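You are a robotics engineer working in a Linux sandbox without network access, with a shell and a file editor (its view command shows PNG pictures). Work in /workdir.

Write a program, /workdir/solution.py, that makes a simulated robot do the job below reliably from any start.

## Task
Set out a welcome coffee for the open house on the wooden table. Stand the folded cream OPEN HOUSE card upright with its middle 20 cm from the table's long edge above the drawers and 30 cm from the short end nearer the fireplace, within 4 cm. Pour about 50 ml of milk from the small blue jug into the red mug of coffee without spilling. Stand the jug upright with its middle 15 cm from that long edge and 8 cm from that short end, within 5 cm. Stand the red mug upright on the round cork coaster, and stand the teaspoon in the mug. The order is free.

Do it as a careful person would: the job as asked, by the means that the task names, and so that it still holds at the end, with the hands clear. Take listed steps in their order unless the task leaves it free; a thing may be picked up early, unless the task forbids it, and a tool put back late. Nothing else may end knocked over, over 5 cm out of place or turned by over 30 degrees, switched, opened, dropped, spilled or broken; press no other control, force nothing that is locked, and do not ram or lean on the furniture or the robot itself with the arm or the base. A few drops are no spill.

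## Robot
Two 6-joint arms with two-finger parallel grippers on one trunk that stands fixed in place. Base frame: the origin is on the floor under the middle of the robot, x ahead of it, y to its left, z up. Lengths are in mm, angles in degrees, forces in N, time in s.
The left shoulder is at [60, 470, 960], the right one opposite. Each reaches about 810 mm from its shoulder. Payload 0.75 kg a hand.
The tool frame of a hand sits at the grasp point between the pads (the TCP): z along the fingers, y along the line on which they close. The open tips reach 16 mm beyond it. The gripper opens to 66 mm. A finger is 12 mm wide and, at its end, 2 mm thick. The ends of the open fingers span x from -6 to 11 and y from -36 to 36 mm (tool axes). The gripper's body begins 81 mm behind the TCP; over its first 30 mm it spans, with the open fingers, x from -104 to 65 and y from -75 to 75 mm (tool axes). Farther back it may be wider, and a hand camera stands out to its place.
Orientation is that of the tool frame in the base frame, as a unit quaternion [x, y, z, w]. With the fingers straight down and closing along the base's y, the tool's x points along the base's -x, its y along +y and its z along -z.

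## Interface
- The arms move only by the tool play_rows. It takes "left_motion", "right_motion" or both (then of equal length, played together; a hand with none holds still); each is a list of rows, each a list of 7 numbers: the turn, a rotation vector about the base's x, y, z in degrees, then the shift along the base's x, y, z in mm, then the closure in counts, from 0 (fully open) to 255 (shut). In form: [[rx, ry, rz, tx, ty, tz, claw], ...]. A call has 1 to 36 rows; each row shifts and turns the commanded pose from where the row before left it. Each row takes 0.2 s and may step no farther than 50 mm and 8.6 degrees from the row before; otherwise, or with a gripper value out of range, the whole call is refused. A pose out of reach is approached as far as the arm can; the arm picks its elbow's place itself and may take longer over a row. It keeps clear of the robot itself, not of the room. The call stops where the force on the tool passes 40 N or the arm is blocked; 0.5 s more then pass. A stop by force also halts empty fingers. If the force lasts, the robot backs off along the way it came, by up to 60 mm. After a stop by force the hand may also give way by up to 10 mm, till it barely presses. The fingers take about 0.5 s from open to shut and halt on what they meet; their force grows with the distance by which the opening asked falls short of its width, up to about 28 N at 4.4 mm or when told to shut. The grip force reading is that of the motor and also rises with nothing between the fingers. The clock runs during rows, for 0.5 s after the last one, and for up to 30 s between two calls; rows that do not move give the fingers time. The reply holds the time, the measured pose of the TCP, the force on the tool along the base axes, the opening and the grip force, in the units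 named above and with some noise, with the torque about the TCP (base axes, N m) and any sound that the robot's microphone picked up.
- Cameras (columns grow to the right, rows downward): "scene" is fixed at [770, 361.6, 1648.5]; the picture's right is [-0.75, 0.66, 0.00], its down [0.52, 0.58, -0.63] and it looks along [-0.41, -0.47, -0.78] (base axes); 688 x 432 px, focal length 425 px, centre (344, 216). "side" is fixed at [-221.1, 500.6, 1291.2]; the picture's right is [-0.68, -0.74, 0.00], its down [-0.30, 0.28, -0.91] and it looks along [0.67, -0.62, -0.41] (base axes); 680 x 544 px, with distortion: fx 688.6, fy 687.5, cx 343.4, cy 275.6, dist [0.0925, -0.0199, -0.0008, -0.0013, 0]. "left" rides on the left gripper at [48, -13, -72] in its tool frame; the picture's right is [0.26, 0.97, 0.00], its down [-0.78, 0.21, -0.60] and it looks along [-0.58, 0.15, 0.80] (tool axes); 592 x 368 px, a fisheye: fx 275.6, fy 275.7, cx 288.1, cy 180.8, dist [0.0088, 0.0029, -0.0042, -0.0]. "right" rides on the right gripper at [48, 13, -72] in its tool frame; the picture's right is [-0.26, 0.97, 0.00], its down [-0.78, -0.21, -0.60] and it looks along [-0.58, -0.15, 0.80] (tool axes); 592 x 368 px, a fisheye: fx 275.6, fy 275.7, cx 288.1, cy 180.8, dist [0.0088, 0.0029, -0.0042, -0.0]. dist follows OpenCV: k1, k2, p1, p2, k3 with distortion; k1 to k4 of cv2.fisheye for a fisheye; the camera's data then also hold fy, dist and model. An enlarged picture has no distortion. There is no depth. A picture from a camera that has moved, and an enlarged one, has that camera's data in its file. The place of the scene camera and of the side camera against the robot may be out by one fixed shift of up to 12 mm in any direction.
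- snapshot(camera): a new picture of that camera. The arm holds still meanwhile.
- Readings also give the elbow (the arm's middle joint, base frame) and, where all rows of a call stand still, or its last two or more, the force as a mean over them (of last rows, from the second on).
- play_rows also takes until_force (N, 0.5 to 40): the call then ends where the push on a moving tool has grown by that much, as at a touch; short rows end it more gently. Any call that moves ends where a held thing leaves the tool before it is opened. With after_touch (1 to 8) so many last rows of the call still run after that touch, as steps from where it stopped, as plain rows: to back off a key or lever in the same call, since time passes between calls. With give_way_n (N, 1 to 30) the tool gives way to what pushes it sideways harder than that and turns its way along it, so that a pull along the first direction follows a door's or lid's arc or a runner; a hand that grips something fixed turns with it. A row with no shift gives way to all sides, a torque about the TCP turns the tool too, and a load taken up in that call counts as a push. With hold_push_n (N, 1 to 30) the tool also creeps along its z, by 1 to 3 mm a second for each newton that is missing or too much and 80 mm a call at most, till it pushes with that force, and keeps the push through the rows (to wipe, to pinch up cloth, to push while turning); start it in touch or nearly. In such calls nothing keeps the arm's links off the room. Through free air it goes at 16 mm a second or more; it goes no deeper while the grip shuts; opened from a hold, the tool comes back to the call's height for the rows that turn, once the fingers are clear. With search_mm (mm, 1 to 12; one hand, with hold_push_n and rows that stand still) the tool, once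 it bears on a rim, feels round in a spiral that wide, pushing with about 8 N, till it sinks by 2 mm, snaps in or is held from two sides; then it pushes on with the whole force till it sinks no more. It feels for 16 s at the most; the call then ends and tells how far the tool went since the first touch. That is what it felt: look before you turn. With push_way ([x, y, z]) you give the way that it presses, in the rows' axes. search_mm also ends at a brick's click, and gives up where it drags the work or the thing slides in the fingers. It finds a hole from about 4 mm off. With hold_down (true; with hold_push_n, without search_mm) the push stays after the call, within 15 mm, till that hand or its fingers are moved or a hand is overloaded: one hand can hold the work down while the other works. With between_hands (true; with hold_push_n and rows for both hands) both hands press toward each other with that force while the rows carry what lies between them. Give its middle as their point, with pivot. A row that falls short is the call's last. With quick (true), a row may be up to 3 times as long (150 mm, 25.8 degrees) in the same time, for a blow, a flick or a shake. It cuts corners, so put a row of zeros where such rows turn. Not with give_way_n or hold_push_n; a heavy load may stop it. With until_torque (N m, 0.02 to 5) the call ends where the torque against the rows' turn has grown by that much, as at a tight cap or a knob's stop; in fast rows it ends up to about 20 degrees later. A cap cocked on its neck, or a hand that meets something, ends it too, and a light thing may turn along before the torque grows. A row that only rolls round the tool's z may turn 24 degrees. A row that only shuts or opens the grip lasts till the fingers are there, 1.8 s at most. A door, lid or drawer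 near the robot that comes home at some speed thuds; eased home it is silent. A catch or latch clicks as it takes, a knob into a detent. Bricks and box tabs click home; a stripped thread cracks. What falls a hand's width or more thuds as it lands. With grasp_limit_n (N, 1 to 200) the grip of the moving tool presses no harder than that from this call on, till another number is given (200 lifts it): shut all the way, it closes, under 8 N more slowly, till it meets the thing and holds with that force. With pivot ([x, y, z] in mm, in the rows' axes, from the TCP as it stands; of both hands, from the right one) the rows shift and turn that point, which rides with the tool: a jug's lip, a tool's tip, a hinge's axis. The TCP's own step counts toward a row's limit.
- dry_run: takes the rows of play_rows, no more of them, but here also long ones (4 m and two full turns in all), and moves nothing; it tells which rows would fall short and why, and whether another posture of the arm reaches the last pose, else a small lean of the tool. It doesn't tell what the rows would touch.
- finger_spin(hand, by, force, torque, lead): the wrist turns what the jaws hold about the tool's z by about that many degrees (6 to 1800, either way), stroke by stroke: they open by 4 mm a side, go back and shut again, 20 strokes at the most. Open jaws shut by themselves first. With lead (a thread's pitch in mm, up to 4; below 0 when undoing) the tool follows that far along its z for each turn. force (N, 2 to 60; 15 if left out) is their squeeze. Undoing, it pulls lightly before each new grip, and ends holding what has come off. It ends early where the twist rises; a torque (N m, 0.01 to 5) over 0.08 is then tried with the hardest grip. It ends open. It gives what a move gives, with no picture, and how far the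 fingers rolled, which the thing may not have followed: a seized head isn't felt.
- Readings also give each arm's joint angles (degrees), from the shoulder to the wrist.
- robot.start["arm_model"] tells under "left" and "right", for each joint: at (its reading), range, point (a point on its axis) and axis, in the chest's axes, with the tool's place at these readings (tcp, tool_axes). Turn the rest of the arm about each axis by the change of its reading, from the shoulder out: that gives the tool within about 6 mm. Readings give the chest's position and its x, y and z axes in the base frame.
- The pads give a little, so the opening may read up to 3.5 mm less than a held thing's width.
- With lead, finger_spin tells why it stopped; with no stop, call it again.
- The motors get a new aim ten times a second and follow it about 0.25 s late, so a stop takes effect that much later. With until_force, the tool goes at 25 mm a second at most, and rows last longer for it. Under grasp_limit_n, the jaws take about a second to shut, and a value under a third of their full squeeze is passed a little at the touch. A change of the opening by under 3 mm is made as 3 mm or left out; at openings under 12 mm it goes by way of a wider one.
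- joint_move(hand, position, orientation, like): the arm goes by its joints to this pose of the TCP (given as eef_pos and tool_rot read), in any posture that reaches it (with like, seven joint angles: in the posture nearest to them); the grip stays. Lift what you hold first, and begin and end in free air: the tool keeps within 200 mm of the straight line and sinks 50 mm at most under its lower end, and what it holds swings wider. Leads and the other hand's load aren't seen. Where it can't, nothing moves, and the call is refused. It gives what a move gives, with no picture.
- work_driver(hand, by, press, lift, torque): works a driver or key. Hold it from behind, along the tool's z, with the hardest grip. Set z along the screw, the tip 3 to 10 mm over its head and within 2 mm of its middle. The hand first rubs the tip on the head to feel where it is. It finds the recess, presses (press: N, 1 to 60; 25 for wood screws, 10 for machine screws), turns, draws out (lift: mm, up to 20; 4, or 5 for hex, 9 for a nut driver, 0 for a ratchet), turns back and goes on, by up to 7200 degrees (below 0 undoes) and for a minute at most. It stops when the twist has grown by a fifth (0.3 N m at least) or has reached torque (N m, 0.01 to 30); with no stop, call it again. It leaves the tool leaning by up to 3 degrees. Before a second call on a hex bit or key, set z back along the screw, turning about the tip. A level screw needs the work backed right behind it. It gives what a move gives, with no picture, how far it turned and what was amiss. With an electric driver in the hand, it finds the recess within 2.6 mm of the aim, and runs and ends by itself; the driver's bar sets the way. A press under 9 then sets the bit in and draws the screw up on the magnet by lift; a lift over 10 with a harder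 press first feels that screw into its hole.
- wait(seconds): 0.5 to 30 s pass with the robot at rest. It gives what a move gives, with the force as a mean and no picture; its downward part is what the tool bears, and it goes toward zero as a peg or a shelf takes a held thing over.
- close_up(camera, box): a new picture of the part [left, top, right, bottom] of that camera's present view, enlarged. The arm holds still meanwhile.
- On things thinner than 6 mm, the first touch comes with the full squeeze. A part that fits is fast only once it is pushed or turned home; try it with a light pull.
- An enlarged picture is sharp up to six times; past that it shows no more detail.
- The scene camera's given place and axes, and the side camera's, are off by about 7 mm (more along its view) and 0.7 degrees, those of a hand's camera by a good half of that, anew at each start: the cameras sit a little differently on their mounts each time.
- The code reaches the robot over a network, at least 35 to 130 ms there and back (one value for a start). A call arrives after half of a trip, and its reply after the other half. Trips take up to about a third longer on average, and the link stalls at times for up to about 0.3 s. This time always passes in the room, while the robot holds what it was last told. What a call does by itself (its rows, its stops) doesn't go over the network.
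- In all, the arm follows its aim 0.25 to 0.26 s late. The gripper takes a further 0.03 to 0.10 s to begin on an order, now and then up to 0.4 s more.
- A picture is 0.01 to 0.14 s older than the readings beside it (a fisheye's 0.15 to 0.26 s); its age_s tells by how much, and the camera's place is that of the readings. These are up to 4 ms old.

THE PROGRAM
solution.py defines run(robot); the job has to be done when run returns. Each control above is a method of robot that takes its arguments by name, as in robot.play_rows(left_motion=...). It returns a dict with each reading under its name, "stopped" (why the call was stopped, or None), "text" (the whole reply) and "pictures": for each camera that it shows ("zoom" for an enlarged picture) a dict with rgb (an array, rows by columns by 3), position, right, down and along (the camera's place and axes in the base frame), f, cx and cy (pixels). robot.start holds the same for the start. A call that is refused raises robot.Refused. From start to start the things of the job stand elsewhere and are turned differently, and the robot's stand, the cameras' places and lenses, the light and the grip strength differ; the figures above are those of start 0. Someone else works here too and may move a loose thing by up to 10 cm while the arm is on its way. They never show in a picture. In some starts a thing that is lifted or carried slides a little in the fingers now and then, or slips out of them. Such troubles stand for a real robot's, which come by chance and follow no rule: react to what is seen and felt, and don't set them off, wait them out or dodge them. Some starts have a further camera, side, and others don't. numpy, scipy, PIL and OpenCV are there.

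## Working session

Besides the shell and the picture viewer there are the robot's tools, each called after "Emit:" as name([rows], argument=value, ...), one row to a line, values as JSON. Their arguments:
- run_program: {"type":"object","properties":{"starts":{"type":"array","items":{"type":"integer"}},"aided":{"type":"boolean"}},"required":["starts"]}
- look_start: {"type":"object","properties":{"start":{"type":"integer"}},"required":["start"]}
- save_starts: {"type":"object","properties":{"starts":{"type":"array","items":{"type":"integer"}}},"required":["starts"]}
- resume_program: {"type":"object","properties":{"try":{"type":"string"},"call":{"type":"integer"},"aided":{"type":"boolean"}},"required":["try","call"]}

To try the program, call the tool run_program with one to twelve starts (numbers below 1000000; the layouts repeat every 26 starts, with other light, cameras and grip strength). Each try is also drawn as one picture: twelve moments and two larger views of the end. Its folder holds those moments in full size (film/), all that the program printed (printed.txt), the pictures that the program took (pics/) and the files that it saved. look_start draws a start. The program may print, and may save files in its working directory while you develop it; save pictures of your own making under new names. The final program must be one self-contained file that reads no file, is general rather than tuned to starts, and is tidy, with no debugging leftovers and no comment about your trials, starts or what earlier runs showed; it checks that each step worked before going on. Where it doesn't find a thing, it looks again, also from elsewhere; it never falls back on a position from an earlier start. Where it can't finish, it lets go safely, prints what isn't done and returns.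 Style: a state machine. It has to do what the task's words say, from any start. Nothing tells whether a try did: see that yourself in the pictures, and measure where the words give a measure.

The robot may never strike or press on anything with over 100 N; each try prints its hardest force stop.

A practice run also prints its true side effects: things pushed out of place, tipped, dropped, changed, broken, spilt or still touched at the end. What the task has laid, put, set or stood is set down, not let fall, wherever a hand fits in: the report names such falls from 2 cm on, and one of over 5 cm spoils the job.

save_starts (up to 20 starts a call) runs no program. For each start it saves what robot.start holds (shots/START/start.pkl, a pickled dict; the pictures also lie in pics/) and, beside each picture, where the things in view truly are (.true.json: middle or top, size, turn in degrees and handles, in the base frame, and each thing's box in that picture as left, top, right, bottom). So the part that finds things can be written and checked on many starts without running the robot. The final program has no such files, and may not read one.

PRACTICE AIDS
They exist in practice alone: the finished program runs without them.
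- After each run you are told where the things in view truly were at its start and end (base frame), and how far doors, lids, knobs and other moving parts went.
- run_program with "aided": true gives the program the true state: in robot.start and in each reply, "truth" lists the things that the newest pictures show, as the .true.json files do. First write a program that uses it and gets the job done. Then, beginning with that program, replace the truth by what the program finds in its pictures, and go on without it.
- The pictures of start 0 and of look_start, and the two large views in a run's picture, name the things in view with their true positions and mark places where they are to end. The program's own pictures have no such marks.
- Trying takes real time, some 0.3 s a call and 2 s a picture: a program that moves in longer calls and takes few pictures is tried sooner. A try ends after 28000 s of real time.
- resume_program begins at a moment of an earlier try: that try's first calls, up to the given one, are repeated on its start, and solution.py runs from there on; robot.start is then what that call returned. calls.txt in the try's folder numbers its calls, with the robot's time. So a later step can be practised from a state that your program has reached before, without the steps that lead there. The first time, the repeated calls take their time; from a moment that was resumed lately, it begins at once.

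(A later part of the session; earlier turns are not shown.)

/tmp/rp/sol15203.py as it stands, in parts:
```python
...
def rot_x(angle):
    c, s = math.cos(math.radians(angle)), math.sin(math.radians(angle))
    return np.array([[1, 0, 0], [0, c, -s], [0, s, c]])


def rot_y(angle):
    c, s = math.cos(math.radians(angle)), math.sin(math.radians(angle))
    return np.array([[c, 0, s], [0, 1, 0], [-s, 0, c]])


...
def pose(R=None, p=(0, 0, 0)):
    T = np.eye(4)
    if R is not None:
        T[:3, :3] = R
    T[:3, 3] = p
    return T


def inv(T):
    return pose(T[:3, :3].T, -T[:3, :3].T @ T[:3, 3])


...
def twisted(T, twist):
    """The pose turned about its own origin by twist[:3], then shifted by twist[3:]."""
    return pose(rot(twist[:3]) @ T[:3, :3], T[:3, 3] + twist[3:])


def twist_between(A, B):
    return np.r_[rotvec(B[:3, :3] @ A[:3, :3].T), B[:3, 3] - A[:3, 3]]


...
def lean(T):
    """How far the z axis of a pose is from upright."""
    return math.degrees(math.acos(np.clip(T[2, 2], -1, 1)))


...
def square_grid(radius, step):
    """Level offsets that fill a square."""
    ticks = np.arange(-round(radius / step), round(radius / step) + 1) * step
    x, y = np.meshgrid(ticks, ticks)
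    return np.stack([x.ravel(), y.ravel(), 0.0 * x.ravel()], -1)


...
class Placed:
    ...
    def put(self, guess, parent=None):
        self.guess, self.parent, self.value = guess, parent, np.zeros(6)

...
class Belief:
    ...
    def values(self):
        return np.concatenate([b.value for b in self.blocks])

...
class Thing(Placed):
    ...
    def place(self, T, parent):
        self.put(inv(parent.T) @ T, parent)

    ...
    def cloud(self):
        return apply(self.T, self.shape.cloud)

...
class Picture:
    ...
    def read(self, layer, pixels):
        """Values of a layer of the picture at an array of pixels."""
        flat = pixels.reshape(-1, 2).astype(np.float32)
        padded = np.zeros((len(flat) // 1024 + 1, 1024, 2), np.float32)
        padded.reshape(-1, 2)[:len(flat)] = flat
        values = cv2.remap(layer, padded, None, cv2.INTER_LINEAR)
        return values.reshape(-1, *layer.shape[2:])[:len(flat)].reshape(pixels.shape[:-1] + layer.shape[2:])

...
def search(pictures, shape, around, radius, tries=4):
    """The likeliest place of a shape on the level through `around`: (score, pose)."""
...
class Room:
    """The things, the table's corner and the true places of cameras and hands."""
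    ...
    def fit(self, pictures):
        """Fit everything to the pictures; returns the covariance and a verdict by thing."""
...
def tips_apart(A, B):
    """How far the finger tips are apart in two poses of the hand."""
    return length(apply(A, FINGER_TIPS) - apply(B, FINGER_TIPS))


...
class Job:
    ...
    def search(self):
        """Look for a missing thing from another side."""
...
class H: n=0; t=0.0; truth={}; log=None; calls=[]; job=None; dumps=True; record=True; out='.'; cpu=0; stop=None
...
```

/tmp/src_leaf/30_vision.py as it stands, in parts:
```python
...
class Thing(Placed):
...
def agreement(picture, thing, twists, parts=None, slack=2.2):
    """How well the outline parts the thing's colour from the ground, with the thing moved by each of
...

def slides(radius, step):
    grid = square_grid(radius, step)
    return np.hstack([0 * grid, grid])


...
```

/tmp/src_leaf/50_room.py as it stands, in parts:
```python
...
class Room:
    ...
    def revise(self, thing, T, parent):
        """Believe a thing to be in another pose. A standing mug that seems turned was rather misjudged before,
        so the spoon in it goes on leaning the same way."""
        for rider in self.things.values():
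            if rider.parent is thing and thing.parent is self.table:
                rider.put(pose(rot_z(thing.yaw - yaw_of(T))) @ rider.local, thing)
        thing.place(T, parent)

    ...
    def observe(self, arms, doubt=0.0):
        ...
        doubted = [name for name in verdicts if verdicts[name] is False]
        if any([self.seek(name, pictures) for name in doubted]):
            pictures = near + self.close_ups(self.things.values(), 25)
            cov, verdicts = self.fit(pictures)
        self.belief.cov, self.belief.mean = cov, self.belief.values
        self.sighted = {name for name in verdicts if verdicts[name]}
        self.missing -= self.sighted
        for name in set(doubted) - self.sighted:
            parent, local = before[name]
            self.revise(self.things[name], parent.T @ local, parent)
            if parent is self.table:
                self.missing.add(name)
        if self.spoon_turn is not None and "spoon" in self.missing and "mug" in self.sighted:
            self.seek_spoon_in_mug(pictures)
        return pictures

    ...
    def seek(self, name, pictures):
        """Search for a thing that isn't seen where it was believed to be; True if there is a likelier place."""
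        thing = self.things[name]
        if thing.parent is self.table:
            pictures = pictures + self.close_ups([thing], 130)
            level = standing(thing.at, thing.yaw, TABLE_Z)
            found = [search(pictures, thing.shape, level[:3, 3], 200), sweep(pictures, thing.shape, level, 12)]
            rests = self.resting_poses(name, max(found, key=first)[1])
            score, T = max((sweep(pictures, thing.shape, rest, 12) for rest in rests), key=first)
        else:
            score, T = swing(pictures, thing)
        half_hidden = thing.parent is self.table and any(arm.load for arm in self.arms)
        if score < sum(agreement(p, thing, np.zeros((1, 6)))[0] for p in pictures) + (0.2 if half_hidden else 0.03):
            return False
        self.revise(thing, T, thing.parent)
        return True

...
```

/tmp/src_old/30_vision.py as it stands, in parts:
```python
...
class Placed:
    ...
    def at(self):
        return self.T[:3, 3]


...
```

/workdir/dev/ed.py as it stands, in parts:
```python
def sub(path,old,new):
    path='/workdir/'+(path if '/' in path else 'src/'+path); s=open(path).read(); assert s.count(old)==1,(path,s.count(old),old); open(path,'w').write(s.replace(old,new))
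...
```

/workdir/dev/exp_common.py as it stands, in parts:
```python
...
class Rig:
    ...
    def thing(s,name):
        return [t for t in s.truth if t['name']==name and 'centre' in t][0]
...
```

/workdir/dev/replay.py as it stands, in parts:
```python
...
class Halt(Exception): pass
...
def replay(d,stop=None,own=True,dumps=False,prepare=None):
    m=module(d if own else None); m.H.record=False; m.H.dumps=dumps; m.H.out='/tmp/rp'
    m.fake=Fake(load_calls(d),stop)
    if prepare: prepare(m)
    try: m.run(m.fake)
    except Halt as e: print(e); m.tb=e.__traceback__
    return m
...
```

```bash
cd /workdir && cat src/20_shapes.py; cat dev/hooks.py dev/replay.py dev/snap.py dev/t_r2.py dev/t_p.py
```

```text
# ----------------------------------------------------------------------------
# Colours and shapes of the things. A shape has its origin on the table.
# ----------------------------------------------------------------------------

TABLE_Z = 760.0
# Steel on wood is less warm in colour than the ground; before any other ground it is just unlike it.
METALS = ("steel", "shiny")


def tint(rgb, kind):
    """How much colours look like a material, from 0 to 1."""
    r, g, b = rgb[..., 0] + 10, rgb[..., 1] + 10, rgb[..., 2] + 10
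    if kind == "blue":
        like = ((b - r) / (b + r) + 0.12) / 0.55
    elif kind == "red":
        like = ((r - g - np.abs(g - b)) / (r + g) - 0.07) / 0.3
    elif kind == "white":
        like = np.log(np.minimum(np.minimum(r, g), b) / 65) / 1.2
    elif kind == "dark":
        like = np.log(135 / np.maximum(np.maximum(r, g), b)) / 0.8
    else:
        warm, yellow = np.log(r / g), np.log(g / b)
        lit = np.clip((g - 35) / 45, 0, 1)
        if kind == "cork":
            like = np.clip((yellow - warm + 0.04) / 0.17, 0, 1) * np.clip((yellow - 0.1) / 0.15, 0, 1) * lit
        elif kind == "cream":
            off = 1.5 * np.maximum(warm - 0.09, 0) + 2 * np.maximum(-warm - 0.04, 0)
            like = (np.minimum(yellow - warm, 0.12) - off + 0.2) / 0.3 * lit
        else:
            like = np.minimum(0.6 - warm - yellow, 0.55 + warm + yellow) / 0.45
    return np.clip(like, 0, 1)


def contrast(inside, outside, kind):
    """How much two colours look like the inner and the outer side of a material's outline, up to 1."""
    if kind not in METALS:
        return tint(inside, kind) - tint(outside, kind)
    change = np.log((inside + 20) / (outside + 20))
    unlike = np.minimum(np.abs(change).max(-1) / 0.7, 1)
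    if kind == "shiny":
        return unlike
    cooler = (change[..., 2] - change[..., 0]) / 0.3
    return np.clip(cooler * (1 + 2 * unlike), -1, 1) * tint(inside, kind)


class Skin:
    """A smooth surface, given as a grid of points that closes round its second axis."""

    def __init__(self, grid, kind):
        self.kind = kind
        self.points = grid
        self.normals = unit(np.cross(np.roll(grid, -1, 1) - np.roll(grid, 1, 1), np.gradient(grid, axis=0)))

    def outline(self, eye):
        p, n = self.points, self.normals
        facing = (n * (p - eye)).sum(-1)
        found = []
        for a, b in (((p, n, facing), [np.roll(x, -1, 1) for x in (p, n, facing)]),
                     ([x[:-1] for x in (p, n, facing)], [x[1:] for x in (p, n, facing)])):
            at = a[2] * b[2] < 0
            w = (a[2][at] / (a[2][at] - b[2][at]))[:, None]
            found.append([a[k][at] * (1 - w) + b[k][at] * w for k in (0, 1)])
        return np.vstack([f[0] for f in found]), unit(np.vstack([f[1] for f in found]))


class Edge:
    """The border of a flat patch of colour, within a span of |x|, that is seen from the side `face` or from both."""

    def __init__(self, corners, kind, face=None, spacing=4.0, span=(0, np.inf)):
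        self.kind, self.face = kind, face
        loop = np.vstack([corners, corners[:1]]).astype(float)
        line = polyline(loop, spacing)
        points = (line[1:] + line[:-1]) / 2
        keep = (np.abs(points[:, 0]) >= span[0]) & (np.abs(points[:, 0]) < span[1])
        self.points, self.along = points[keep], unit(np.diff(line, axis=0))[keep]
        self.normal = unit(np.cross(loop[:-1], loop[1:]).sum(0))

    def outline(self, eye):
        view = eye - self.points
        side = np.sign(view @ self.normal)
        keep = np.ones(len(view), bool) if self.face is None else unit(view) @ unit(self.face) > 0.12
        return self.points[keep], unit(np.cross(self.along, view) * side[:, None])[keep]


class Leaf(Edge):
    """One side of a card that is folded along x. The fold is an outline only while the other side is turned away."""

    def outline(self, eye):
        points, normals = super().outline(eye)
        keep = (np.abs(points[:, 1]) > 0.01) | ((eye - points) @ (self.face * [1, -1, 1]) < 0)
        return points[keep], normals[keep]


def circle(radius, z, count=72):
    a = np.linspace(0, 2 * np.pi, count, endpoint=False)
    return np.stack([radius * np.cos(a), radius * np.sin(a), z + 0 * a], -1)


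def lathe(profile, bulge=None):
    profile = np.asarray(profile, float)
    rings = np.vstack([polyline(profile[k:k + 2], 3.0)[:-1] for k in range(len(profile) - 1)] + [profile[-1:]])
    a = np.linspace(-np.pi, np.pi, 72, endpoint=False)[None]
    z = rings[:, :1] + 0 * a
    r = rings[:, 1:] + (bulge(z, a) if bulge else 0)
    return np.stack([r * np.cos(a), r * np.sin(a), z], -1)


def level_gap(across, up):
    """Signed distance from a body, given how far outside it a point is sideways and in height."""
    return np.hypot(np.maximum(across, 0), np.maximum(up, 0)) + np.minimum(np.maximum(across, up), 0)


class Vessel:
    """A round body with a ring handle toward its x axis."""

    turns, turn_step, blob_error, extent = 360, 8, 64, 56.0

    def __init__(self, kind, profile, handle, thick, wide, bulge=None, rim=None):
        self.kind, self.profile = kind, np.array(profile, float)
        self.height, self.radius = self.profile.max(0)
        self.middle = np.array([0, 0, self.height / 2])
        curve = CubicSpline(np.linspace(0, 1, len(handle)), handle)
        t, a = np.linspace(0, 1, 27), np.linspace(0, 2 * np.pi, 16, endpoint=False)[None]
        x, z = curve(t).T[:, :, None]
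        dx, dz = unit(curve(t, 1)).T[:, :, None]
        tube = np.stack([x + thick * dz * np.cos(a), wide * np.sin(a) + 0 * x, z - thick * dx * np.cos(a)], -1)
        self.handle, self.tube = np.hstack([x, 0 * x, z])[::2], (thick + wide) / 2
        self.body = [Skin(lathe(profile, bulge), kind)]
        if rim:
            self.body.append(Edge(circle(rim, self.height), "white", UP, 3.0))
        self.parts = self.body + [Skin(tube, kind)]
        self.cloud = np.vstack([self.body[0].points[1::4, ::6].reshape(-1, 3), self.body[0].points[-2, ::6],
                                tube[::3, ::4].reshape(-1, 3)])
        self.feet = np.vstack([circle(radius, 0, 36) for radius in np.arange(self.profile[1, 1], 0, -4)])

    def bulk(self, p):
        across = np.hypot(p[..., 0], p[..., 1]) - np.interp(p[..., 2], *self.profile[1:-1].T)
        return level_gap(across, np.maximum(-p[..., 2], p[..., 2] - self.height))

    def gap(self, p):
        to_handle = np.sqrt(((p[..., None, :] - self.handle) ** 2).sum(-1).min(-1))
        return np.minimum(self.bulk(p), to_handle - self.tube)


class Disc:
    """The coaster."""

    kind, radius, height = "cork", 50.0, 6.0
    turns, turn_step, blob_error, extent = 0, 1, 20, 50.0
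    middle = np.array([0, 0, 6.0])

    def __init__(self):
        self.parts = self.body = [Skin(lathe([(0, 48), (0.5, 50), (5.3, 50), (6, 49)]), "cork")]
        self.cloud = circle(self.radius, self.height, 24)

    def gap(self, p):
        return level_gap(np.hypot(p[..., 0], p[..., 1]) - self.radius, p[..., 2] - self.height)

    bulk = gap


class Tent:
    """The folded card, with its ridge along x."""

    kind, radius, height = "cream", 35.0, 55.0
    turns, turn_step, blob_error, extent = 180, 6, 28, 50.0
    middle = np.array([0, 0, 28.0])
    half_length, half_base = 45.0, 23.0

    def __init__(self):
        x, h = self.half_length, self.height
        sides = [np.array([[-x, y, 0], [x, y, 0], [x, 0, h], [-x, 0, h]]) for y in (self.half_base, -self.half_base)]
        # Only its ends tell whether the card has slid along its ridge, so they are parts of their own as well.
        self.parts = self.body = [Leaf(side, "cream", np.array([0, h * np.sign(side[0, 1]), self.half_base]), span=span)
                                  for span in ((0, np.inf), (x - 0.1, np.inf)) for side in sides]
        self.cloud = np.vstack([part.points[::3] for part in self.parts[:2]] + sides)
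        self.feet = np.vstack([polyline(side[:2], 4) for side in sides])

    def gap(self, p):
        slope = math.atan2(self.half_base, self.height)
        across = np.abs(p[..., 1]) * math.cos(slope) + (p[..., 2] - self.height) * math.sin(slope)
        up = np.maximum(p[..., 2] - self.height, -p[..., 2])
        return level_gap(np.maximum(across, up), np.abs(p[..., 0]) - self.half_length)

    bulk = gap


class Spoon:
    """The teaspoon, with its origin under the bowl and its handle toward x."""

    radius, height = 14.0, 14.0
    turns, turn_step, blob_error, extent = 360, 3, 8, 120.0
    middle, tip, end = np.array([(0, 0, 10.0), (-22, 0, 11.0), (117.6, 0, 3.1)])
    # Along the spoon: x, half width, height of the edge.
    stations = np.array([(-22.0, 1.3, 11.1), (-19.0, 7.2, 11.2), (-11.7, 11.4, 11.1), (-1.6, 14.2, 10.7),
                         (8.5, 14.0, 10.7), (16.7, 10.2, 11.7), (22.6, 2.9, 13.0), (35.3, 1.8, 13.6), (60.1, 2.9, 9.2),
                         (84.8, 4.0, 4.2), (109.7, 4.6, 1.9), (115.7, 4.1, 2.7), (117.6, 1.6, 3.1)])
    feet = polyline([(-12, 0, 4), (0, 0, 0), (15, 0, 6), (35, 0, 12), (85, 0, 3), (110, 0, 0)], 2)

    def __init__(self, kind, spans):
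        self.kind = kind
        border = np.vstack([self.stations * [1, -1, 1], self.stations[::-1]])
        self.parts = self.body = [Edge(border, kind, span=span) for span in spans]
        self.cloud = np.vstack([part.points[::2] for part in self.parts] + [border[:1] * [1, 0, 0]])

    def gap(self, p):
        x, half, top = self.stations.T
        across = np.abs(p[..., 1]) - np.interp(p[..., 0], x, half)
        along = np.maximum(x[0] - p[..., 0], p[..., 0] - x[-1])
        return level_gap(np.maximum(across, along), np.abs(p[..., 2] - np.interp(p[..., 0], x, top) + 3) - 3)

    def bulk(self, p):
        return np.full(p.shape[:-1], 99.0)


class Slab:
    """The plate of the robot's trunk."""

    middle, half, extent = np.array([-14.0, 0, 800]), np.array([188.0, 604, 37]), 640.0
    cloud = middle + half * np.array(list(itertools.product((1, -1), repeat=3)))

    def gap(self, p):
        beyond = np.abs(p - self.middle) - self.half
        return level_gap(beyond[..., :2].max(-1), beyond[..., 2])

    bulk = gap


def spout(z, angle):
    return 8.5 * np.clip((z - 81.8) / 18.2, 0, 1) * np.exp(-((np.pi - np.abs(angle)) / 0.34) ** 2)


# Profiles are pairs of height and radius; handles are pairs of distance from the axis and height.
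JUG = Vessel("blue",
             profile=[(0, 23.0), (0.3, 26.1), (1.5, 27.5), (10, 30.5), (20, 33.9), (30, 36.7), (38, 37.5), (46, 36.4),
                      (56, 34.2), (66, 31.9), (76, 30.0), (84, 29.7), (92, 30.2), (98.5, 31.1), (99.7, 30.9),
                      (100, 29.0)],
             handle=[(33.0, 29.8), (50.4, 33.0), (60.5, 42.9), (69.3, 56.6), (68.9, 74.4), (53.3, 87.0), (30.0, 83.0)],
             thick=4.3, wide=6.6, bulge=spout)
MUG = Vessel("red",
             profile=[(0, 32.0), (0.5, 34.8), (2, 37.0), (5, 38.0), (20, 38.3), (50, 38.9), (93, 39.6), (94.6, 39.5),
                      (95, 37.0)],
             handle=[(37.3, 21.4), (54.6, 24.4), (65.4, 39.0), (70.8, 52.0), (69.0, 67.2), (57.1, 79.9), (38.0, 76.2)],
             thick=4.6, wide=7.3, rim=38.5)
JUG_LIP, MUG_BORE, MUG_FLOOR = np.array([-39.0, 0, 100]), 35.5, 7.0
SHAPES = {"jug": JUG, "mug": MUG, "coaster": Disc(), "card": Tent(), "spoon": Spoon("steel", [(0, 22), (22, 120)])}
# Off the table the spoon mirrors whatever is round it, and in the mug only its handle shows.
HELD_SPOON, DIPPED_SPOON = Spoon("shiny", [(0, 120)]), Spoon("shiny", [(60, 120)])


def resting(shape, T, centre, radius):
    """The lowest pose of a shape under a pose, with a coaster of this radius lying about a centre."""
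    level = standing(T[:2, 3], yaw_of(T), TABLE_Z)
    ground = Disc.height * (np.linalg.norm((apply(level, shape.feet) - centre)[:, :2], axis=1) < radius)
    if not ground.any():
        return level
    plane = np.insert(shape.feet[:, :2], 2, 1, axis=1)
    slope_x, slope_y, height = linprog(plane.mean(0), -plane, shape.feet[:, 2] - ground, bounds=(None, None)).x
    return level @ pose(rot(np.degrees([slope_y, -slope_x, 0])), height * UP)


def spoon_in_mug(turn, slope, foot=None):
    """The spoon's pose in the mug, leaning toward `turn` with its tip `foot` behind the middle of the floor.
    Without `foot` it rests on the rim."""
    if foot is None:
        foot = (MUG.height - MUG_FLOOR) * math.tan(math.radians(slope)) - MUG_BORE + 8
    R = rot_y(slope - 90)
    return pose(rot_z(turn)) @ pose(R, [-foot, 0, MUG_FLOOR + 1] - R @ Spoon.tip)




# ======================= development hooks (never in the final program) =======================
import pickle, time, traceback, os
np.set_printoptions(precision=1, suppress=True, linewidth=220)
NAMES={'jug':'milk jug','mug':'mug','card':'open house sign','coaster':'coaster','spoon':'teaspoon'}
class H: n=0; t=0.0; truth={}; log=None; calls=[]; job=None; dumps=True; record=True; out='.'; cpu=0; stop=None
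def say(*a):
    if H.log is None: H.log=open(H.out+'/log.txt','w')
    print('[%3d %5.0f]'%(H.n,H.t),*a,file=H.log,flush=True)
def true_pose(n,t):
    c=np.array(t['centre']); y=t['yaw']
    if n=='mug': c=c-18.6*heading(y)
    if n=='jug': c=c-18.9*heading(y)
    if n=='spoon': c=c+48*heading(y); y+=180
    return standing(c,y,t['foot_top_z'][0])
def draw(pic,things,mask=True):
    im=np.clip(pic.rgb[:,:,::-1],0,255).astype(np.uint8).copy()
    if mask: im[pic.free<0.5]=im[pic.free<0.5]*0.85+[25,0,25]
    for t in things:
        for k,p,n in t.outline(pic.eye):
            u=np.round(pic.project(p)).astype(int); ok=(u>=0).all(1)&(u[:,0]<im.shape[1])&(u[:,1]<im.shape[0])
            im[u[ok,1],u[ok,0]]=(0,255,0)
    return im
def dump(pics,things,tag=''):
    if not H.dumps or not pics: return
    ims=[draw(p,things) for p in pics]; h=max(i.shape[0] for i in ims)
    cv2.imwrite(H.out+'/v%03d%s.jpg'%(H.n,tag),np.hstack([np.pad(i,((0,h-i.shape[0]),(0,0),(0,0))) for i in ims]))
def errs(room):
    out=''
    for n,t in room.things.items():
        if NAMES[n] in H.truth and t.parent is room.table:
            T=true_pose(n,H.truth[NAMES[n]]); out+=' %s(%.0f %.0f %.0f)'%(n[:3],*(t.at-T[:3,3])[:2],wrap((t.yaw-bearing(T[:3,0]))*360/max(t.shape.turns,1))*t.shape.turns/360)
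    return out
def _pack(reply):
    r={k:v for k,v in reply.items() if k!='pictures'}
    r['pictures']={c:{**d,'rgb':cv2.imencode('.png',np.asarray(d['rgb'],np.uint8),[cv2.IMWRITE_PNG_COMPRESSION,1])[1]} for c,d in (reply.get('pictures') or {}).items()}
    return r
def _rec(x):
    with open('calls.pkl','ab') as f: pickle.dump(x,f)
class _Spy:
    def __init__(s,robot):
        s._r=robot; s.start=robot.start; s.Refused=robot.Refused
        if H.record: _rec(('start',{},_pack(robot.start)))
        s._see(robot.start)
    def _see(s,reply):
        H.t=reply.get('t',H.t)
        for t in reply.get('truth') or []:
            if 'centre' in t: H.truth[t['name']]=t
    def __getattr__(s,control):
        def call(**a):
            try: reply=getattr(s._r,control)(**a)
            except s.Refused as e:
                H.record and _rec((control,a,str(e))); say('REFUSED',control,e); raise
            H.n+=1; s._see(reply)
            if H.record: _rec((control,a,_pack(reply)))
            extra=[k for k in reply if 'sound' in k or 'heard' in k]
            if reply.get('stopped') or extra or 'out of reach' in reply['text']: say('REPLY',control,reply.get('stopped'),[(k,reply[k]) for k in extra],reply['text'][:200] if 'out of reach' in reply['text'] else '')
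            return reply
        return call
def _wrap(owner,name):
    old=getattr(owner,name) if owner is not None else globals()[name]
    def deco(f):
        @functools.wraps(old)
        def new(*a,**k): return f(old,*a,**k)
        if owner is None: globals()[name]=new
        else: setattr(owner,name,new)
    return deco
def _state(old,job):
    e=job.errand; say('==',old.__name__,e.name if e else '','cpu %.0f'%(time.process_time()-H.cpu))
    try: return old(job)
    except Trouble as t: say('TROUBLE',t); raise
for _n in 'survey inspect search find_table choose check post_lookout approach grasp lift carry pour straighten lower put_down release withdraw recover sink finish report'.split():
    if hasattr(Job,_n): _wrap(Job,_n)(_state)
@_wrap(None,'adjust')
def _(old,belief,pictures,things,*a,**k):
    cov,shares=old(belief,pictures,things,*a,**k); H.shares=dict(zip(things,shares)); return cov,shares
@_wrap(Room,'fit')
def _(old,room,pictures):
    cov,v=old(room,pictures)
    say('  fit',' '.join('%s%s:%s'%(n[:3],{True:'+',False:'!',None:'?'}[v[n]],','.join('%.1f/%.1f'%tuple(x) for x in H.shares[room.things[n]].sum(0))) for n in v)); return cov,v
@_wrap(Room,'observe')
def _(old,room,arms,*a,**k):
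    before={n:t.local for n,t in room.things.items()}
    pics=old(room,arms,*a,**k); dump(pics,room.things.values())
    held=''.join(' HELD %s slid %s lean %.1f low %.1f w %.1f'%(n,twist_between(before[n],t.local),lean(t.T),t.cloud[:,2].min()-TABLE_Z,arm.opening) for n,t in room.things.items() for arm in room.arms if t.parent is arm.hand)
    e=H.job.errand
    if held and e: held+=' tips %.1f'%tips_apart(e.hold,e.grip.held)
    say('  obs',''.join(a.name[0] for a in arms),errs(room),'hand',*[a.hand.value for a in arms],held,'missing %s'%room.missing if room.missing else ''); return pics
@_wrap(Room,'seek')
def _(old,room,name,pictures):
    t=room.things[name]; T=t.T; s0=sum(agreement(p,t,np.zeros((1,6)))[0] for p in pictures); r=old(room,name,pictures)
    say('  seek',name,r,'%.2f -> %.2f'%(s0,sum(agreement(p,t,np.zeros((1,6)))[0] for p in pictures)),twist_between(T,t.T),'lean %.1f z %.1f'%(lean(t.T),t.at[2]-TABLE_Z)); return r
@_wrap(Room,'seek_spoon_in_mug')
def _(old,room,pictures):
    old(room,pictures); s=room.things.get('spoon')
    if s is not None and s.shape is DIPPED_SPOON:
        say('  dipped turn %.0f slope %.0f'%(bearing(s.local[:3,0]),90-lean(s.local)),np.array([100*handle_shows(p,s.T[None])[0] for p in pictures]),'spoon' in room.sighted)
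@_wrap(Room,'calibrate_mount')
def _(old,room,arm,pictures):
    r=old(room,arm,pictures); say('  mount',arm.name,r,arm.camera.value,list(H.shares.values())[0][...,0].ravel()); return r
@_wrap(None,'find_corner')
def _(old,pictures,inside,blockers):
    t0=time.process_time(); score,T=old(pictures,inside,blockers); out=''
    if T is not None:
        out='at %s yaw %.1f'%(T[:2,3],yaw_of(T))
        c=H.job.room.things.get('coaster')
        if c: out+=' coaster at %s'%(apply(inv(T),c.at)[:2]*[1,-1])
    say('  corner %.2f'%score,out,'%d pictures %.0f s'%(len(pictures),time.process_time()-t0)); return score,T
@_wrap(None,'waterline')
def _(old,picture,mug,blockers):
    s=old(picture,mug,blockers); H.lev.append((picture,s)); return s
@_wrap(Room,'level')
def _(old,room,arm,low,high):
    H.lev=[]; level=None
    try: level=old(room,arm,low,high); return level
    finally:
        say('  level',level and round(level,2),'in %.1f..%.1f'%(low,high),' '.join('%.1f:%.2f'%(LEVELS[s.argmax()],s.max()) for p,s in H.lev),'tilt %.1f'%H.job.milk.tilt); dump([p for p,s in H.lev],[],'lev')
@_wrap(Job,'next_errand')
def _(old,job,waiting):
    t0=time.process_time(); e=old(job,waiting)
    if e: say('  errand',e.name,e.arm.name,e.aim.func.__name__,'hand lean %.0f'%(180-lean(e.grip.T)),'at',e.grip.T[:3,3],'leeway %.0f'%e.arm.leeway(e.thing.T@e.grip.T),'move',e.move,'%.0f s'%(time.process_time()-t0))
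    return e
@_wrap(Job,'__init__')
def _(old,job,robot):
    H.job=job; old(job,robot)
@_wrap(Arm,'set_fingers')
def _(old,arm,*a,**k):
    old(arm,*a,**k); say('  fingers',a,'->',arm.opening)
@_wrap(Arm,'go')
def _(old,arm,poses,*a,**k):
    n=H.n; old(arm,poses,*a,**k); say('  go %d calls, off'%(H.n-n),twist_between(poses[-1],arm.hand.T),'lead',arm.lead[:,1:3].T.ravel())
@_wrap(None,'run')
def _(old,robot):
    H.cpu=time.process_time()
    try: old(_Spy(robot))
    except Exception as e:
        if type(e).__name__!='Halt': say('CRASH',traceback.format_exc())
        raise
    finally:
        job=H.job
        if job and job.room.corner is not None:
            say('END poured %.1f'%job.milk.poured,' '.join('%s%s'%(n,job.room.measures(t.at)) for n,t in job.room.things.items()))
"""replay a recorded try offline: replay(dir, stop) -> module with H.job; solution = current src (+hooks) or the run's own"""
import pickle, types, sys, glob, os, cv2, numpy as np
class Halt(Exception): pass
class Refused(Exception): pass
def unpack(r):
    r=dict(r); r['pictures']={c:{**d,'rgb':cv2.imdecode(d['rgb'],1)} for c,d in r['pictures'].items()}; return r
def load_calls(d):
    out=[]
    with open(d+'/calls.pkl','rb') as f:
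        while True:
            try: out.append(pickle.load(f))
            except EOFError: return out[0] if isinstance(out[0],list) else out
class Fake:
    Refused=Refused
    def __init__(s,calls,stop): s.calls=calls; s.k=0; s.stop=stop; s.start=unpack(calls[0][2])
    def __getattr__(s,control):
        def call(**a):
            if s.k+1>=len(s.calls) or s.stop is not None and s.k>=s.stop: raise Halt('stop at %d'%s.k)
            c,args,reply=s.calls[s.k+1]
            if c!=control or args.get('camera')!=a.get('camera'): raise Halt('diverged at %d: %s %s, recorded %s %s'%(s.k+1,control,a.get('camera'),c,args.get('camera')))
            s.k+=1
            if isinstance(reply,str): raise Refused(reply)
            return unpack(reply)
        return call
def module(d=None):
    src=open(d+'/solution.py').read() if d else ''.join(open(f).read() for f in sorted(glob.glob('/workdir/src/*.py')))+open('/workdir/dev/hooks.py').read()
    m=types.ModuleType('sol'); sys.modules['sol']=m; os.makedirs('/tmp/rp',exist_ok=True); name='/tmp/rp/sol%d.py'%os.getpid(); open(name,'w').write(src); exec(compile(src,name,'exec'),m.__dict__); return m
def replay(d,stop=None,own=True,dumps=False,prepare=None):
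    m=module(d if own else None); m.H.record=False; m.H.dumps=dumps; m.H.out='/tmp/rp'
    m.fake=Fake(load_calls(d),stop)
    if prepare: prepare(m)
    try: m.run(m.fake)
    except Halt as e: print(e); m.tb=e.__traceback__
    return m
def frames(m):
    tb=m.tb; out={}
    while tb: out[tb.tb_frame.f_code.co_name]=tb.tb_frame.f_locals; tb=tb.tb_next
    return out
import pickle,obs,numpy as np,time
from replay import load_calls,unpack
np.set_printoptions(precision=1,suppress=True,linewidth=200)
def first_call(run):
    with open('/workdir/runs/%s/calls.pkl'%run,'rb') as f: return unpack(pickle.load(f)[2])
def job_at(m,run,n):
    s=pickle.load(open('/tmp/snaps_%s.pkl'%run,'rb'))[n]
    class R: start=first_call(run)
    job=m.Job(R); room=job.room; room.table.put(s['table']); room.corner=s['corner']; room.free_area=s['free']; room.missing=set(); room.spoon_turn=s['turn']
    for name,(L,par) in s['things'].items(): room.things[name]=m.Thing(m.SHAPES[name],L,room.table)
    if s['things']['spoon'][1]=='mug': room.things['spoon'].parent=room.things['mug']; room.things['spoon'].shape=m.DIPPED_SPOON
    for a,(r,v,h,c) in zip(room.arms,s['joints']): a.joints.read=r; a.joints.value=v; a.hand.put(h,a.joints); a.camera.put(c,a.hand)
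    job.tries.update(s['tries']); vars(job.milk).update(s['milk']); return job,s['waiting']
def trace(m):
    old=m.Job.plan
    def plan(job,name,aim,**o):
        c,e=old(job,name,aim,**o); out=''
        if e: T=e.aim().moves[e.move,-1]; out='%s lean %.0f -> %s yaw %.0f'%(e.arm.name,180-m.lean(e.grip.T),job.room.measures(T[:3,3]).round(),m.yaw_of(T))
        print('    plan',name,aim.__name__,list(o),'from',job.room.measures(job.room.things[name].at).round(),'%.2f'%c,out); return c,e
    m.Job.plan=plan
from replay import *
import pickle,copy
def prep(m):
    old=m.Job.next_errand; m.snaps={}
    def ne(job,waiting):
        room=job.room
        m.snaps[m.H.n]=dict(things={n:(t.local,'mug' if t.parent is room.things['mug'] else 'table') for n,t in room.things.items()},table=room.table.T,corner=room.corner,free=room.free_area,tries=dict(job.tries),waiting=waiting,
           joints=[(a.joints.read.copy(),a.joints.value.copy(),a.hand.local,a.camera.local) for a in room.arms],milk=dict(vars(job.milk)),turn=room.spoon_turn)
        pickle.dump(m.snaps,open('/tmp/snaps_%s.pkl'%sys.argv[1],'wb'))
        return old(job,waiting)
    m.Job.next_errand=ne
replay('../runs/'+sys.argv[1],prepare=prep)
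from snap import *
m=obs.mod(); trace(m)
for n in (139,459,529,915):
    job,w=job_at(m,'030_start312',n); print(n,w,dict(job.tries),{k:(job.room.measures(t.at).round(),round(t.yaw)) for k,t in job.room.things.items()},job.room.free_area)
    e=job.next_errand(w); print('  =>',e and (e.name,e.aim.func.__name__))
```

```bash
cd /workdir && cat > dev/t_held.py <<'E'
import glob,re,sys
for d in sorted(glob.glob('/workdir/runs/02[6-9]_start*')+glob.glob('/workdir/runs/03*_start*')):
    try: L=open(d+'/log.txt').read().splitlines()
    except: continue
    for i,l in enumerate(L):
        m=re.search(r'obs .* HELD (\w+)',l)
        if m:
            j=i-1
            while ' fit ' not in L[j] and j>i-6: j-=1
            if m.group(1)[:3]+'!' in L[j]:
                seeks=[x for x in L[max(0,j-5):i] if ' seek '+m.group(1) in x]
                print(d.split('/')[-1],l[:11],m.group(1),re.search(m.group(1)[:3]+r'!\S*',L[j]).group(0),[s[18:] for s in seeks][-1:])
E
python dev/t_held.py; cat dev/obs.py dev/ed.py dev/t_grips.py
```

```text
026_start284 [175   265] mug mug!:1.7/2.3,1.6/1.7,0.3/1.3 [' mug True 0.85 -> 0.93 [-1.  -1.7  0.   1.  -0.6 -0. ] lean 2.3 z 19.0']
026_start284 [185   275] mug mug!:1.9/2.3,1.6/1.8,0.0/1.0 [' mug True 0.97 -> 1.04 [ 0.  0.  0. -0. -0. -2.] lean 0.2 z 18.5']
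026_start284 [202   292] mug mug!:1.8/2.3,1.6/1.8,0.0/1.0 [' mug True 0.99 -> 1.04 [ 0.  0.  0. -0. -0. -2.] lean 0.1 z -1.2']
029_start301 [357   513] jug jug!:0.3/1.8,1.1/2.0 [' jug False 0.61 -> 0.61 [0. 0. 0. 0. 0. 0.] lean 8.3 z 19.1']
030_start310 [179   304] mug mug!:1.2/1.7,0.6/1.1,0.0/0.3 [' mug False 0.82 -> 0.82 [0. 0. 0. 0. 0. 0.] lean 3.5 z 3.1']
import pickle, glob, types, sys, os, cv2, numpy as np
def mod(src='/workdir/src'):
    m=types.ModuleType('m'); exec(''.join(open(f).read() for f in sorted(glob.glob(src+'/*.py'))),m.__dict__); return m
def pics(m,o):
    out=[]
    for d in o['pics']:
        p=m.Picture.__new__(m.Picture); p.camera=m.Placed(d['T']); p.rgb=cv2.imdecode(d['rgb'],1).astype(np.float32); p.free=(cv2.imdecode(d['free'],0)/255).astype(np.float32)
        p.focal,p.centre,p.model,p.dist,p.tints=d['focal'],d['centre'],d['model'],d['dist'],{}; p.refresh(); out.append(p)
    return out
def load(run): return pickle.load(open('/tmp/obs/%s.pkl'%run,'rb'))
def runs(): return sorted(os.path.basename(f)[:-4] for f in glob.glob('/tmp/obs/*.pkl'))
def sub(path,old,new):
    path='/workdir/'+(path if '/' in path else 'src/'+path); s=open(path).read(); assert s.count(old)==1,(path,s.count(old),old); open(path,'w').write(s.replace(old,new))
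def between(path,start,end,new):
    path='/workdir/'+(path if '/' in path else 'src/'+path); s=open(path).read(); assert s.count(start)==1,(path,s.count(start),start); a=s.index(start); b=s.index(end,a+len(start)) if end else len(s); open(path,'w').write(s[:a]+new+s[b:])
import glob,re,sys,numpy as np
rows=[]
for d in sorted(sum((glob.glob('/workdir/runs/%s_start*'%p) for p in sys.argv[1:]),[])):
    cur=None
    for l in open(d+'/log.txt'):
        if ' errand ' in l:
            cur=None
            g=re.search(r'errand card (\w+) (\w+) hand lean (\d+) at \[([^]]*)\] leeway (\d+)',l)
            if g:
                at=np.array(g[4].split(),float); cur=dict(run=d[14:].replace('_start',':'),lean=int(g[3]),y=abs(at[1]),ev=[]); rows.append(cur)
        elif cur is not None:
            if 'fingers (0' in l: cur['ev'].append('g'+l.split()[-1])
            elif '== lift' in l: st='lift'
            elif '== carry' in l: st='carry'
            elif '== lower' in l: st='lower'
            elif 'REPLY play_rows' in l: cur['ev'].append(('OUT-' if 'left the' in l else 'FORCE-')+st)
            elif '== put_down' in l: cur['ev'].append('slid')
            elif 'HELD card' in l and len(cur['ev'])==1: g=re.search(r'lean ([\d.]+) low ([-\d.]+) w ([\d.]+)',l); cur['ev'].append('L%.0f w%.0f'%(float(g[1]),float(g[3])))
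rows=[r for r in rows if r['ev']]
for y0,y1,name in((0,1,'roll 0'),(1,3,'roll 10'),(3,9,'roll 20')):
    R=[r for r in rows if y0<=r['y']<y1]; print(name,len(R),'out',sum(any('OUT' in e for e in r['ev']) for r in R))
    print('   ','; '.join(' '.join([r['run'],str(r['lean']),*r['ev']]) for r in R if y0 or any('OUT' in e or e=='slid' for e in r['ev'])))
```

```bash
cd /workdir && cp -r src /tmp/src_030 && cd dev && cat > t_tmp.py <<'E'
from ed import *
sub('30_vision.py','''def slides(radius, step):''','''def evidence(pictures, thing):
    """How well a thing's outline agrees with the pictures just where it is believed to be."""
    return sum(agreement(p, thing, np.zeros((1, 6)))[0] for p in pictures)


def slides(radius, step):''')
sub('50_room.py','''            parent, local = before[name]
            self.revise(self.things[name], parent.T @ local, parent)
            if parent is self.table:
                self.missing.add(name)
''','''            thing, (parent, local) = self.things[name], before[name]
            earlier = Thing(thing.shape, local, parent)
            if parent is self.table:
                self.missing.add(name)
            if parent is self.table or evidence(pictures, earlier) > evidence(pictures, thing) - 0.1:
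                self.revise(thing, earlier.T, parent)
''')
sub('50_room.py','''        if score < sum(agreement(p, thing, np.zeros((1, 6)))[0] for p in pictures) + (0.2 if half_hidden else 0.03):''','''        if score < evidence(pictures, thing) + (0.2 if half_hidden else 0.03):''')
E
python t_tmp.py && cat > t_e.py <<'E'
from replay import *
def prep(m):
    old=m.evidence
    def ev(p,t):
        r=old(p,t); print(m.H.n,type(t.shape).__name__,t.at.round(1),'lean %.1f'%m.lean(t.T),'%.2f'%r); return r
    m.evidence=ev
replay('../runs/'+sys.argv[1],stop=int(sys.argv[2]),own=False,prepare=prep)
E
export OMP_NUM_THREADS=1; (python t_e.py 030_start310 182 > /tmp/e1.txt 2>&1 &  python t_e.py 029_start301 360 > /tmp/e2.txt 2>&1 & wait); tail -n 8 /tmp/e1.txt /tmp/e2.txt; nproc
```

```text
==> /tmp/e1.txt <==
179 Vessel [400.8  99.2 763.1] lean 3.5 0.82
179 Vessel [396.   99.3 778.3] lean 2.1 0.33
179 Vessel [400.8  99.2 763.1] lean 3.5 0.82
the mug has slid in the fingers
put_down: the left arm was stopped: stopped in row 12 (left hand): the held thing left the tool; the commanded pose is now the measured one
stop at 182

==> /tmp/e2.txt <==
lift: the left arm was stopped: stopped in row 6 (left hand): the held thing left the tool; the commanded pose is now the measured one
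230 Tent [554.3  29.7 760.1] lean 0.0 0.06
things are not where they were
357 Vessel [354.3 212.8 779.1] lean 8.3 0.61
357 Vessel [364.5 218.4 782.4] lean 2.0 0.29
357 Vessel [354.3 212.8 779.1] lean 8.3 0.61
the jug has slid in the fingers
diverged at 359: joint_move None, recorded play_rows None
1
```

```bash
cd /workdir && cat dev/show.sh; dev/show.sh 029_start301 345 400 'go |xxx' | cut -c1-230
```

```text
#!/bin/bash
# show.sh dir from to : compact log
awk -v a=${2:-0} -v b=${3:-99999} '{n=substr($0,2)+0; if(n>=a&&n<=b)print}' /workdir/runs/$1/log.txt | grep -v "${4:-^$}" | sed 's/ hand \(\[[^]]*\] *\)*/ /; s/ lead \[[^]]*\]//; s/  */ /g; s/\[ /[/g; s/ \]/]/g' | cut -c1-210
[346 495] fit car+:0.7/0.7,1.6/1.7,0.5/0.5,1.5/1.7 coa+:1.1/1.6 jug+:1.5/1.8,2.4/2.8 mug+:1.7/2.7,1.9/2.5,1.9/2.0
[346 495] obs lr HELD jug slid [0.3 0. -0.8 -0.6 -0.4 -0.2] lean 2.9 low 22.0 w 4.6 tips 1.3 
[346 495] == carry jug cpu 97
[351 511] go 5 calls, off [0. -0.3 0.3 1.6 0.4 -0.4]
[357 513] fit car+:0.2/0.3,1.6/1.7,0.3/0.4,1.5/1.7 coa+:0.7/1.0 jug!:0.3/1.8,1.1/2.0 mug+:1.3/2.2,1.8/2.2,1.9/2.0
[357 513] seek jug False 0.61 -> 0.61 [0. 0. 0. 0. 0. 0.] lean 8.3 z 19.1
[357 513] obs lr HELD jug slid [0. 0. 0. -0. -0. -0.] lean 2.0 low 21.8 w 3.8 tips 1.3 
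[363 528] go 6 calls, off [-0. -0.1 -0.1 -0.8 -0.8 -0.1]
[369 531] fit car+:0.3/0.3,1.6/1.7,0.4/0.4,1.5/1.7 coa+:1.1/1.3 jug!:0.3/2.3,0.6/2.9 mug+:1.4/2.2,1.6/2.2,3.0/3.0
[369 531] seek jug True 0.46 -> 0.70 [5.2 3. -0.4 -2.1 2.5 -8.7] lean 3.9 z 18.0
[371 531] fit car+:0.5/0.5,1.6/1.7,0.4/0.4,1.5/1.7 coa+:1.1/1.3 jug+:2.2/2.6,2.1/2.3 mug+:1.5/2.3,1.6/2.2,3.0/3.0
[371 531] obs lr HELD jug slid [-8.5 14.2 6.2 24.6 14. 17.9] lean 16.7 low 2.5 w 3.6 tips 16.0 
[371 531] == carry jug cpu 101
[373 536] go 2 calls, off [-0.3 0. -0.1 -0.2 -0.7 1.4]
[379 538] fit car+:0.3/0.3,1.6/1.7,0.3/0.4,1.5/1.7 coa+:1.1/1.3 jug+:2.2/2.3,1.8/2.0 mug+:1.6/2.7,2.2/3.1,2.5/2.5
[379 538] obs lr HELD jug slid [-0.6 0.5 -0.3 0.4 0.5 -0.1] lean 9.0 low 23.0 w 3.6 tips 15.8 
[384 547] go 5 calls, off [0.1 0.3 -0.1 -0.1 0.6 -0.6]
[390 549] fit car+:0.2/0.2,1.6/1.7,0.1/0.2,1.5/1.7 coa+:0.8/1.0 jug+:1.7/1.9,1.7/2.0 mug+:1.6/2.9,2.5/3.4,2.3/2.4
[390 549] obs lr HELD jug slid [-0.1 -0.1 -0. -0.1 0.1 -0.1] lean 0.5 low 24.5 w 3.6 tips 15.6 
[390 549] == carry jug cpu 102
[390 549] == put_down jug cpu 102
[391 553] go 1 calls, off [-0.1 -0.1 -0.2 -0.5 0.7 1.3]
[397 555] fit car+:0.2/0.2,1.6/1.7,0.4/0.4,1.5/1.7 coa+:0.8/1.0 jug+:1.9/2.1,1.7/2.0 mug+:1.8/2.9,2.2/3.0,2.2/2.2
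[397 555] obs lr HELD jug slid [0. -0.1 -0.1 -0.1 -0.1 -0.] lean 0.1 low 0.1 w 3.6 tips 15.6 
[397 555] == release jug cpu 103
[398 558] fingers (26, 200) -> 25.6
[398 558] == withdraw jug cpu 103
[399 561] go 1 calls, off [-0.7 -0.4 0.4 1.1 -1. 5.5]
```

View /workdir/runs/029_start301/v357.jpg

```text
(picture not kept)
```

```bash
cd /workdir/dev && cat > t_e.py <<'E'
from replay import *
import time
N=int(sys.argv[2])
def prep(m):
    old=m.Room.seek
    def seek(room,name,pictures):
        t=room.things[name]
        if m.H.n==N and t.parent is not room.table:
            def show(tag): print(tag,t.at.round(1),'lean %.1f'%m.lean(t.T),'low %.1f'%(t.cloud[:,2].min()-760),'ev %.2f'%m.evidence(pictures,t),'tips %.1f'%m.tips_apart(m.inv(t.local),m.H.job.errand.grip.held), m.twist_between(m.inv(m.H.job.errand.grip.held),t.local).round(1))
            show('start'); L=t.local; vals=room.belief.values.copy()
            for k in range(3):
                cov,v=room.fit(pictures); show('fit %s'%v[name])
            t.put(L,t.parent)
            hand=t.parent.T; t0=time.process_time()
            across=(m.square_grid(12,3.0)[:,[0,2,1]]+[0,0,6])@hand[:3,:3].T
            tried,best=np.hstack([0*across,across]),(-9,None)
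            for a in range(-36,37,3):
                for b in (-12,-6,0,6,12):
                    trial=m.Thing(t.shape,hand@m.pose(m.rot_y(a)@m.rot_x(b))@t.local)
                    s=sum(m.agreement(p,trial,tried) for p in pictures)-0.006*np.linalg.norm(across,axis=1)-0.002*abs(a)-0.004*abs(b)
                    if s.max()>best[0]: best=s.max(),m.twisted(trial.T,tried[s.argmax()])
            print('wide',best[0],time.process_time()-t0); t.place(best[1],t.parent); show('wide')
            cov,v=room.fit(pictures); show('fit %s'%v[name])
            raise Halt('done')
        return old(room,name,pictures)
    m.Room.seek=seek
replay('../runs/'+sys.argv[1],stop=N+3,own=False,prepare=prep)
E
export OMP_NUM_THREADS=1; python t_e.py 029_start301 357 2>&1 | tail -8;  python t_e.py 030_start310 179 2>&1 | tail -8
```

```text
start [354.3 212.8 779.1] lean 8.3 low 15.6 ev 0.61 tips 9.5 [ 6.9  4.5  2.7 10.7 -2.5  2. ]
fit False [344.3 217.8 773.1] lean 12.1 low 8.0 ev 0.67 tips 12.3 [ 1.9 10.3  2.5 17.2  3.2  8.4]
fit True [333.3 224.7 768.5] lean 19.9 low -0.0 ev 1.52 tips 15.3 [-7.9 15.7  5.1 25.7 13.5 15.4]
fit True [333.1 224.8 768.6] lean 20.2 low -0.0 ev 1.52 tips 15.7 [-8.4 16.2  5.2 26.4 14.1 15.7]
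wide 0.735044455565291 0.9762705859999983
wide [339.2 219.5 766.9] lean 14.9 low 0.6 ev 0.83 tips 21.6 [ 1.1 13.7  2.4 22.2  7.1 16.8]
fit True [333.2 224.7 768.6] lean 20.1 low -0.0 ev 1.52 tips 15.7 [-8.  15.9  5.2 26.1 13.7 15.7]
done
start [400.8  99.2 763.1] lean 3.5 low 1.5 ev 0.82 tips 14.9 [-1.4 -0.5  0.1 -1.3  3.3 15.6]
fit False [400.7  99.3 762. ] lean 3.7 low 0.3 ev 0.82 tips 15.6 [-1.6 -0.5  0.1 -1.3  3.4 16.5]
fit False [400.7  99.3 762. ] lean 3.7 low 0.3 ev 0.82 tips 15.6 [-1.6 -0.5  0.2 -1.3  3.4 16.5]
fit False [400.7  99.3 762. ] lean 3.7 low 0.3 ev 0.83 tips 15.6 [-1.6 -0.5  0.2 -1.3  3.4 16.5]
wide 0.7904619413806315 0.9986530660000028
wide [400.6  99.3 762.9] lean 3.4 low 1.3 ev 0.82 tips 14.9 [-1.4 -0.5  0.1 -1.3  3.3 15.6]
fit False [400.7  99.3 762. ] lean 3.7 low 0.3 ev 0.82 tips 15.6 [-1.6 -0.5  0.1 -1.3  3.4 16.5]
done
```

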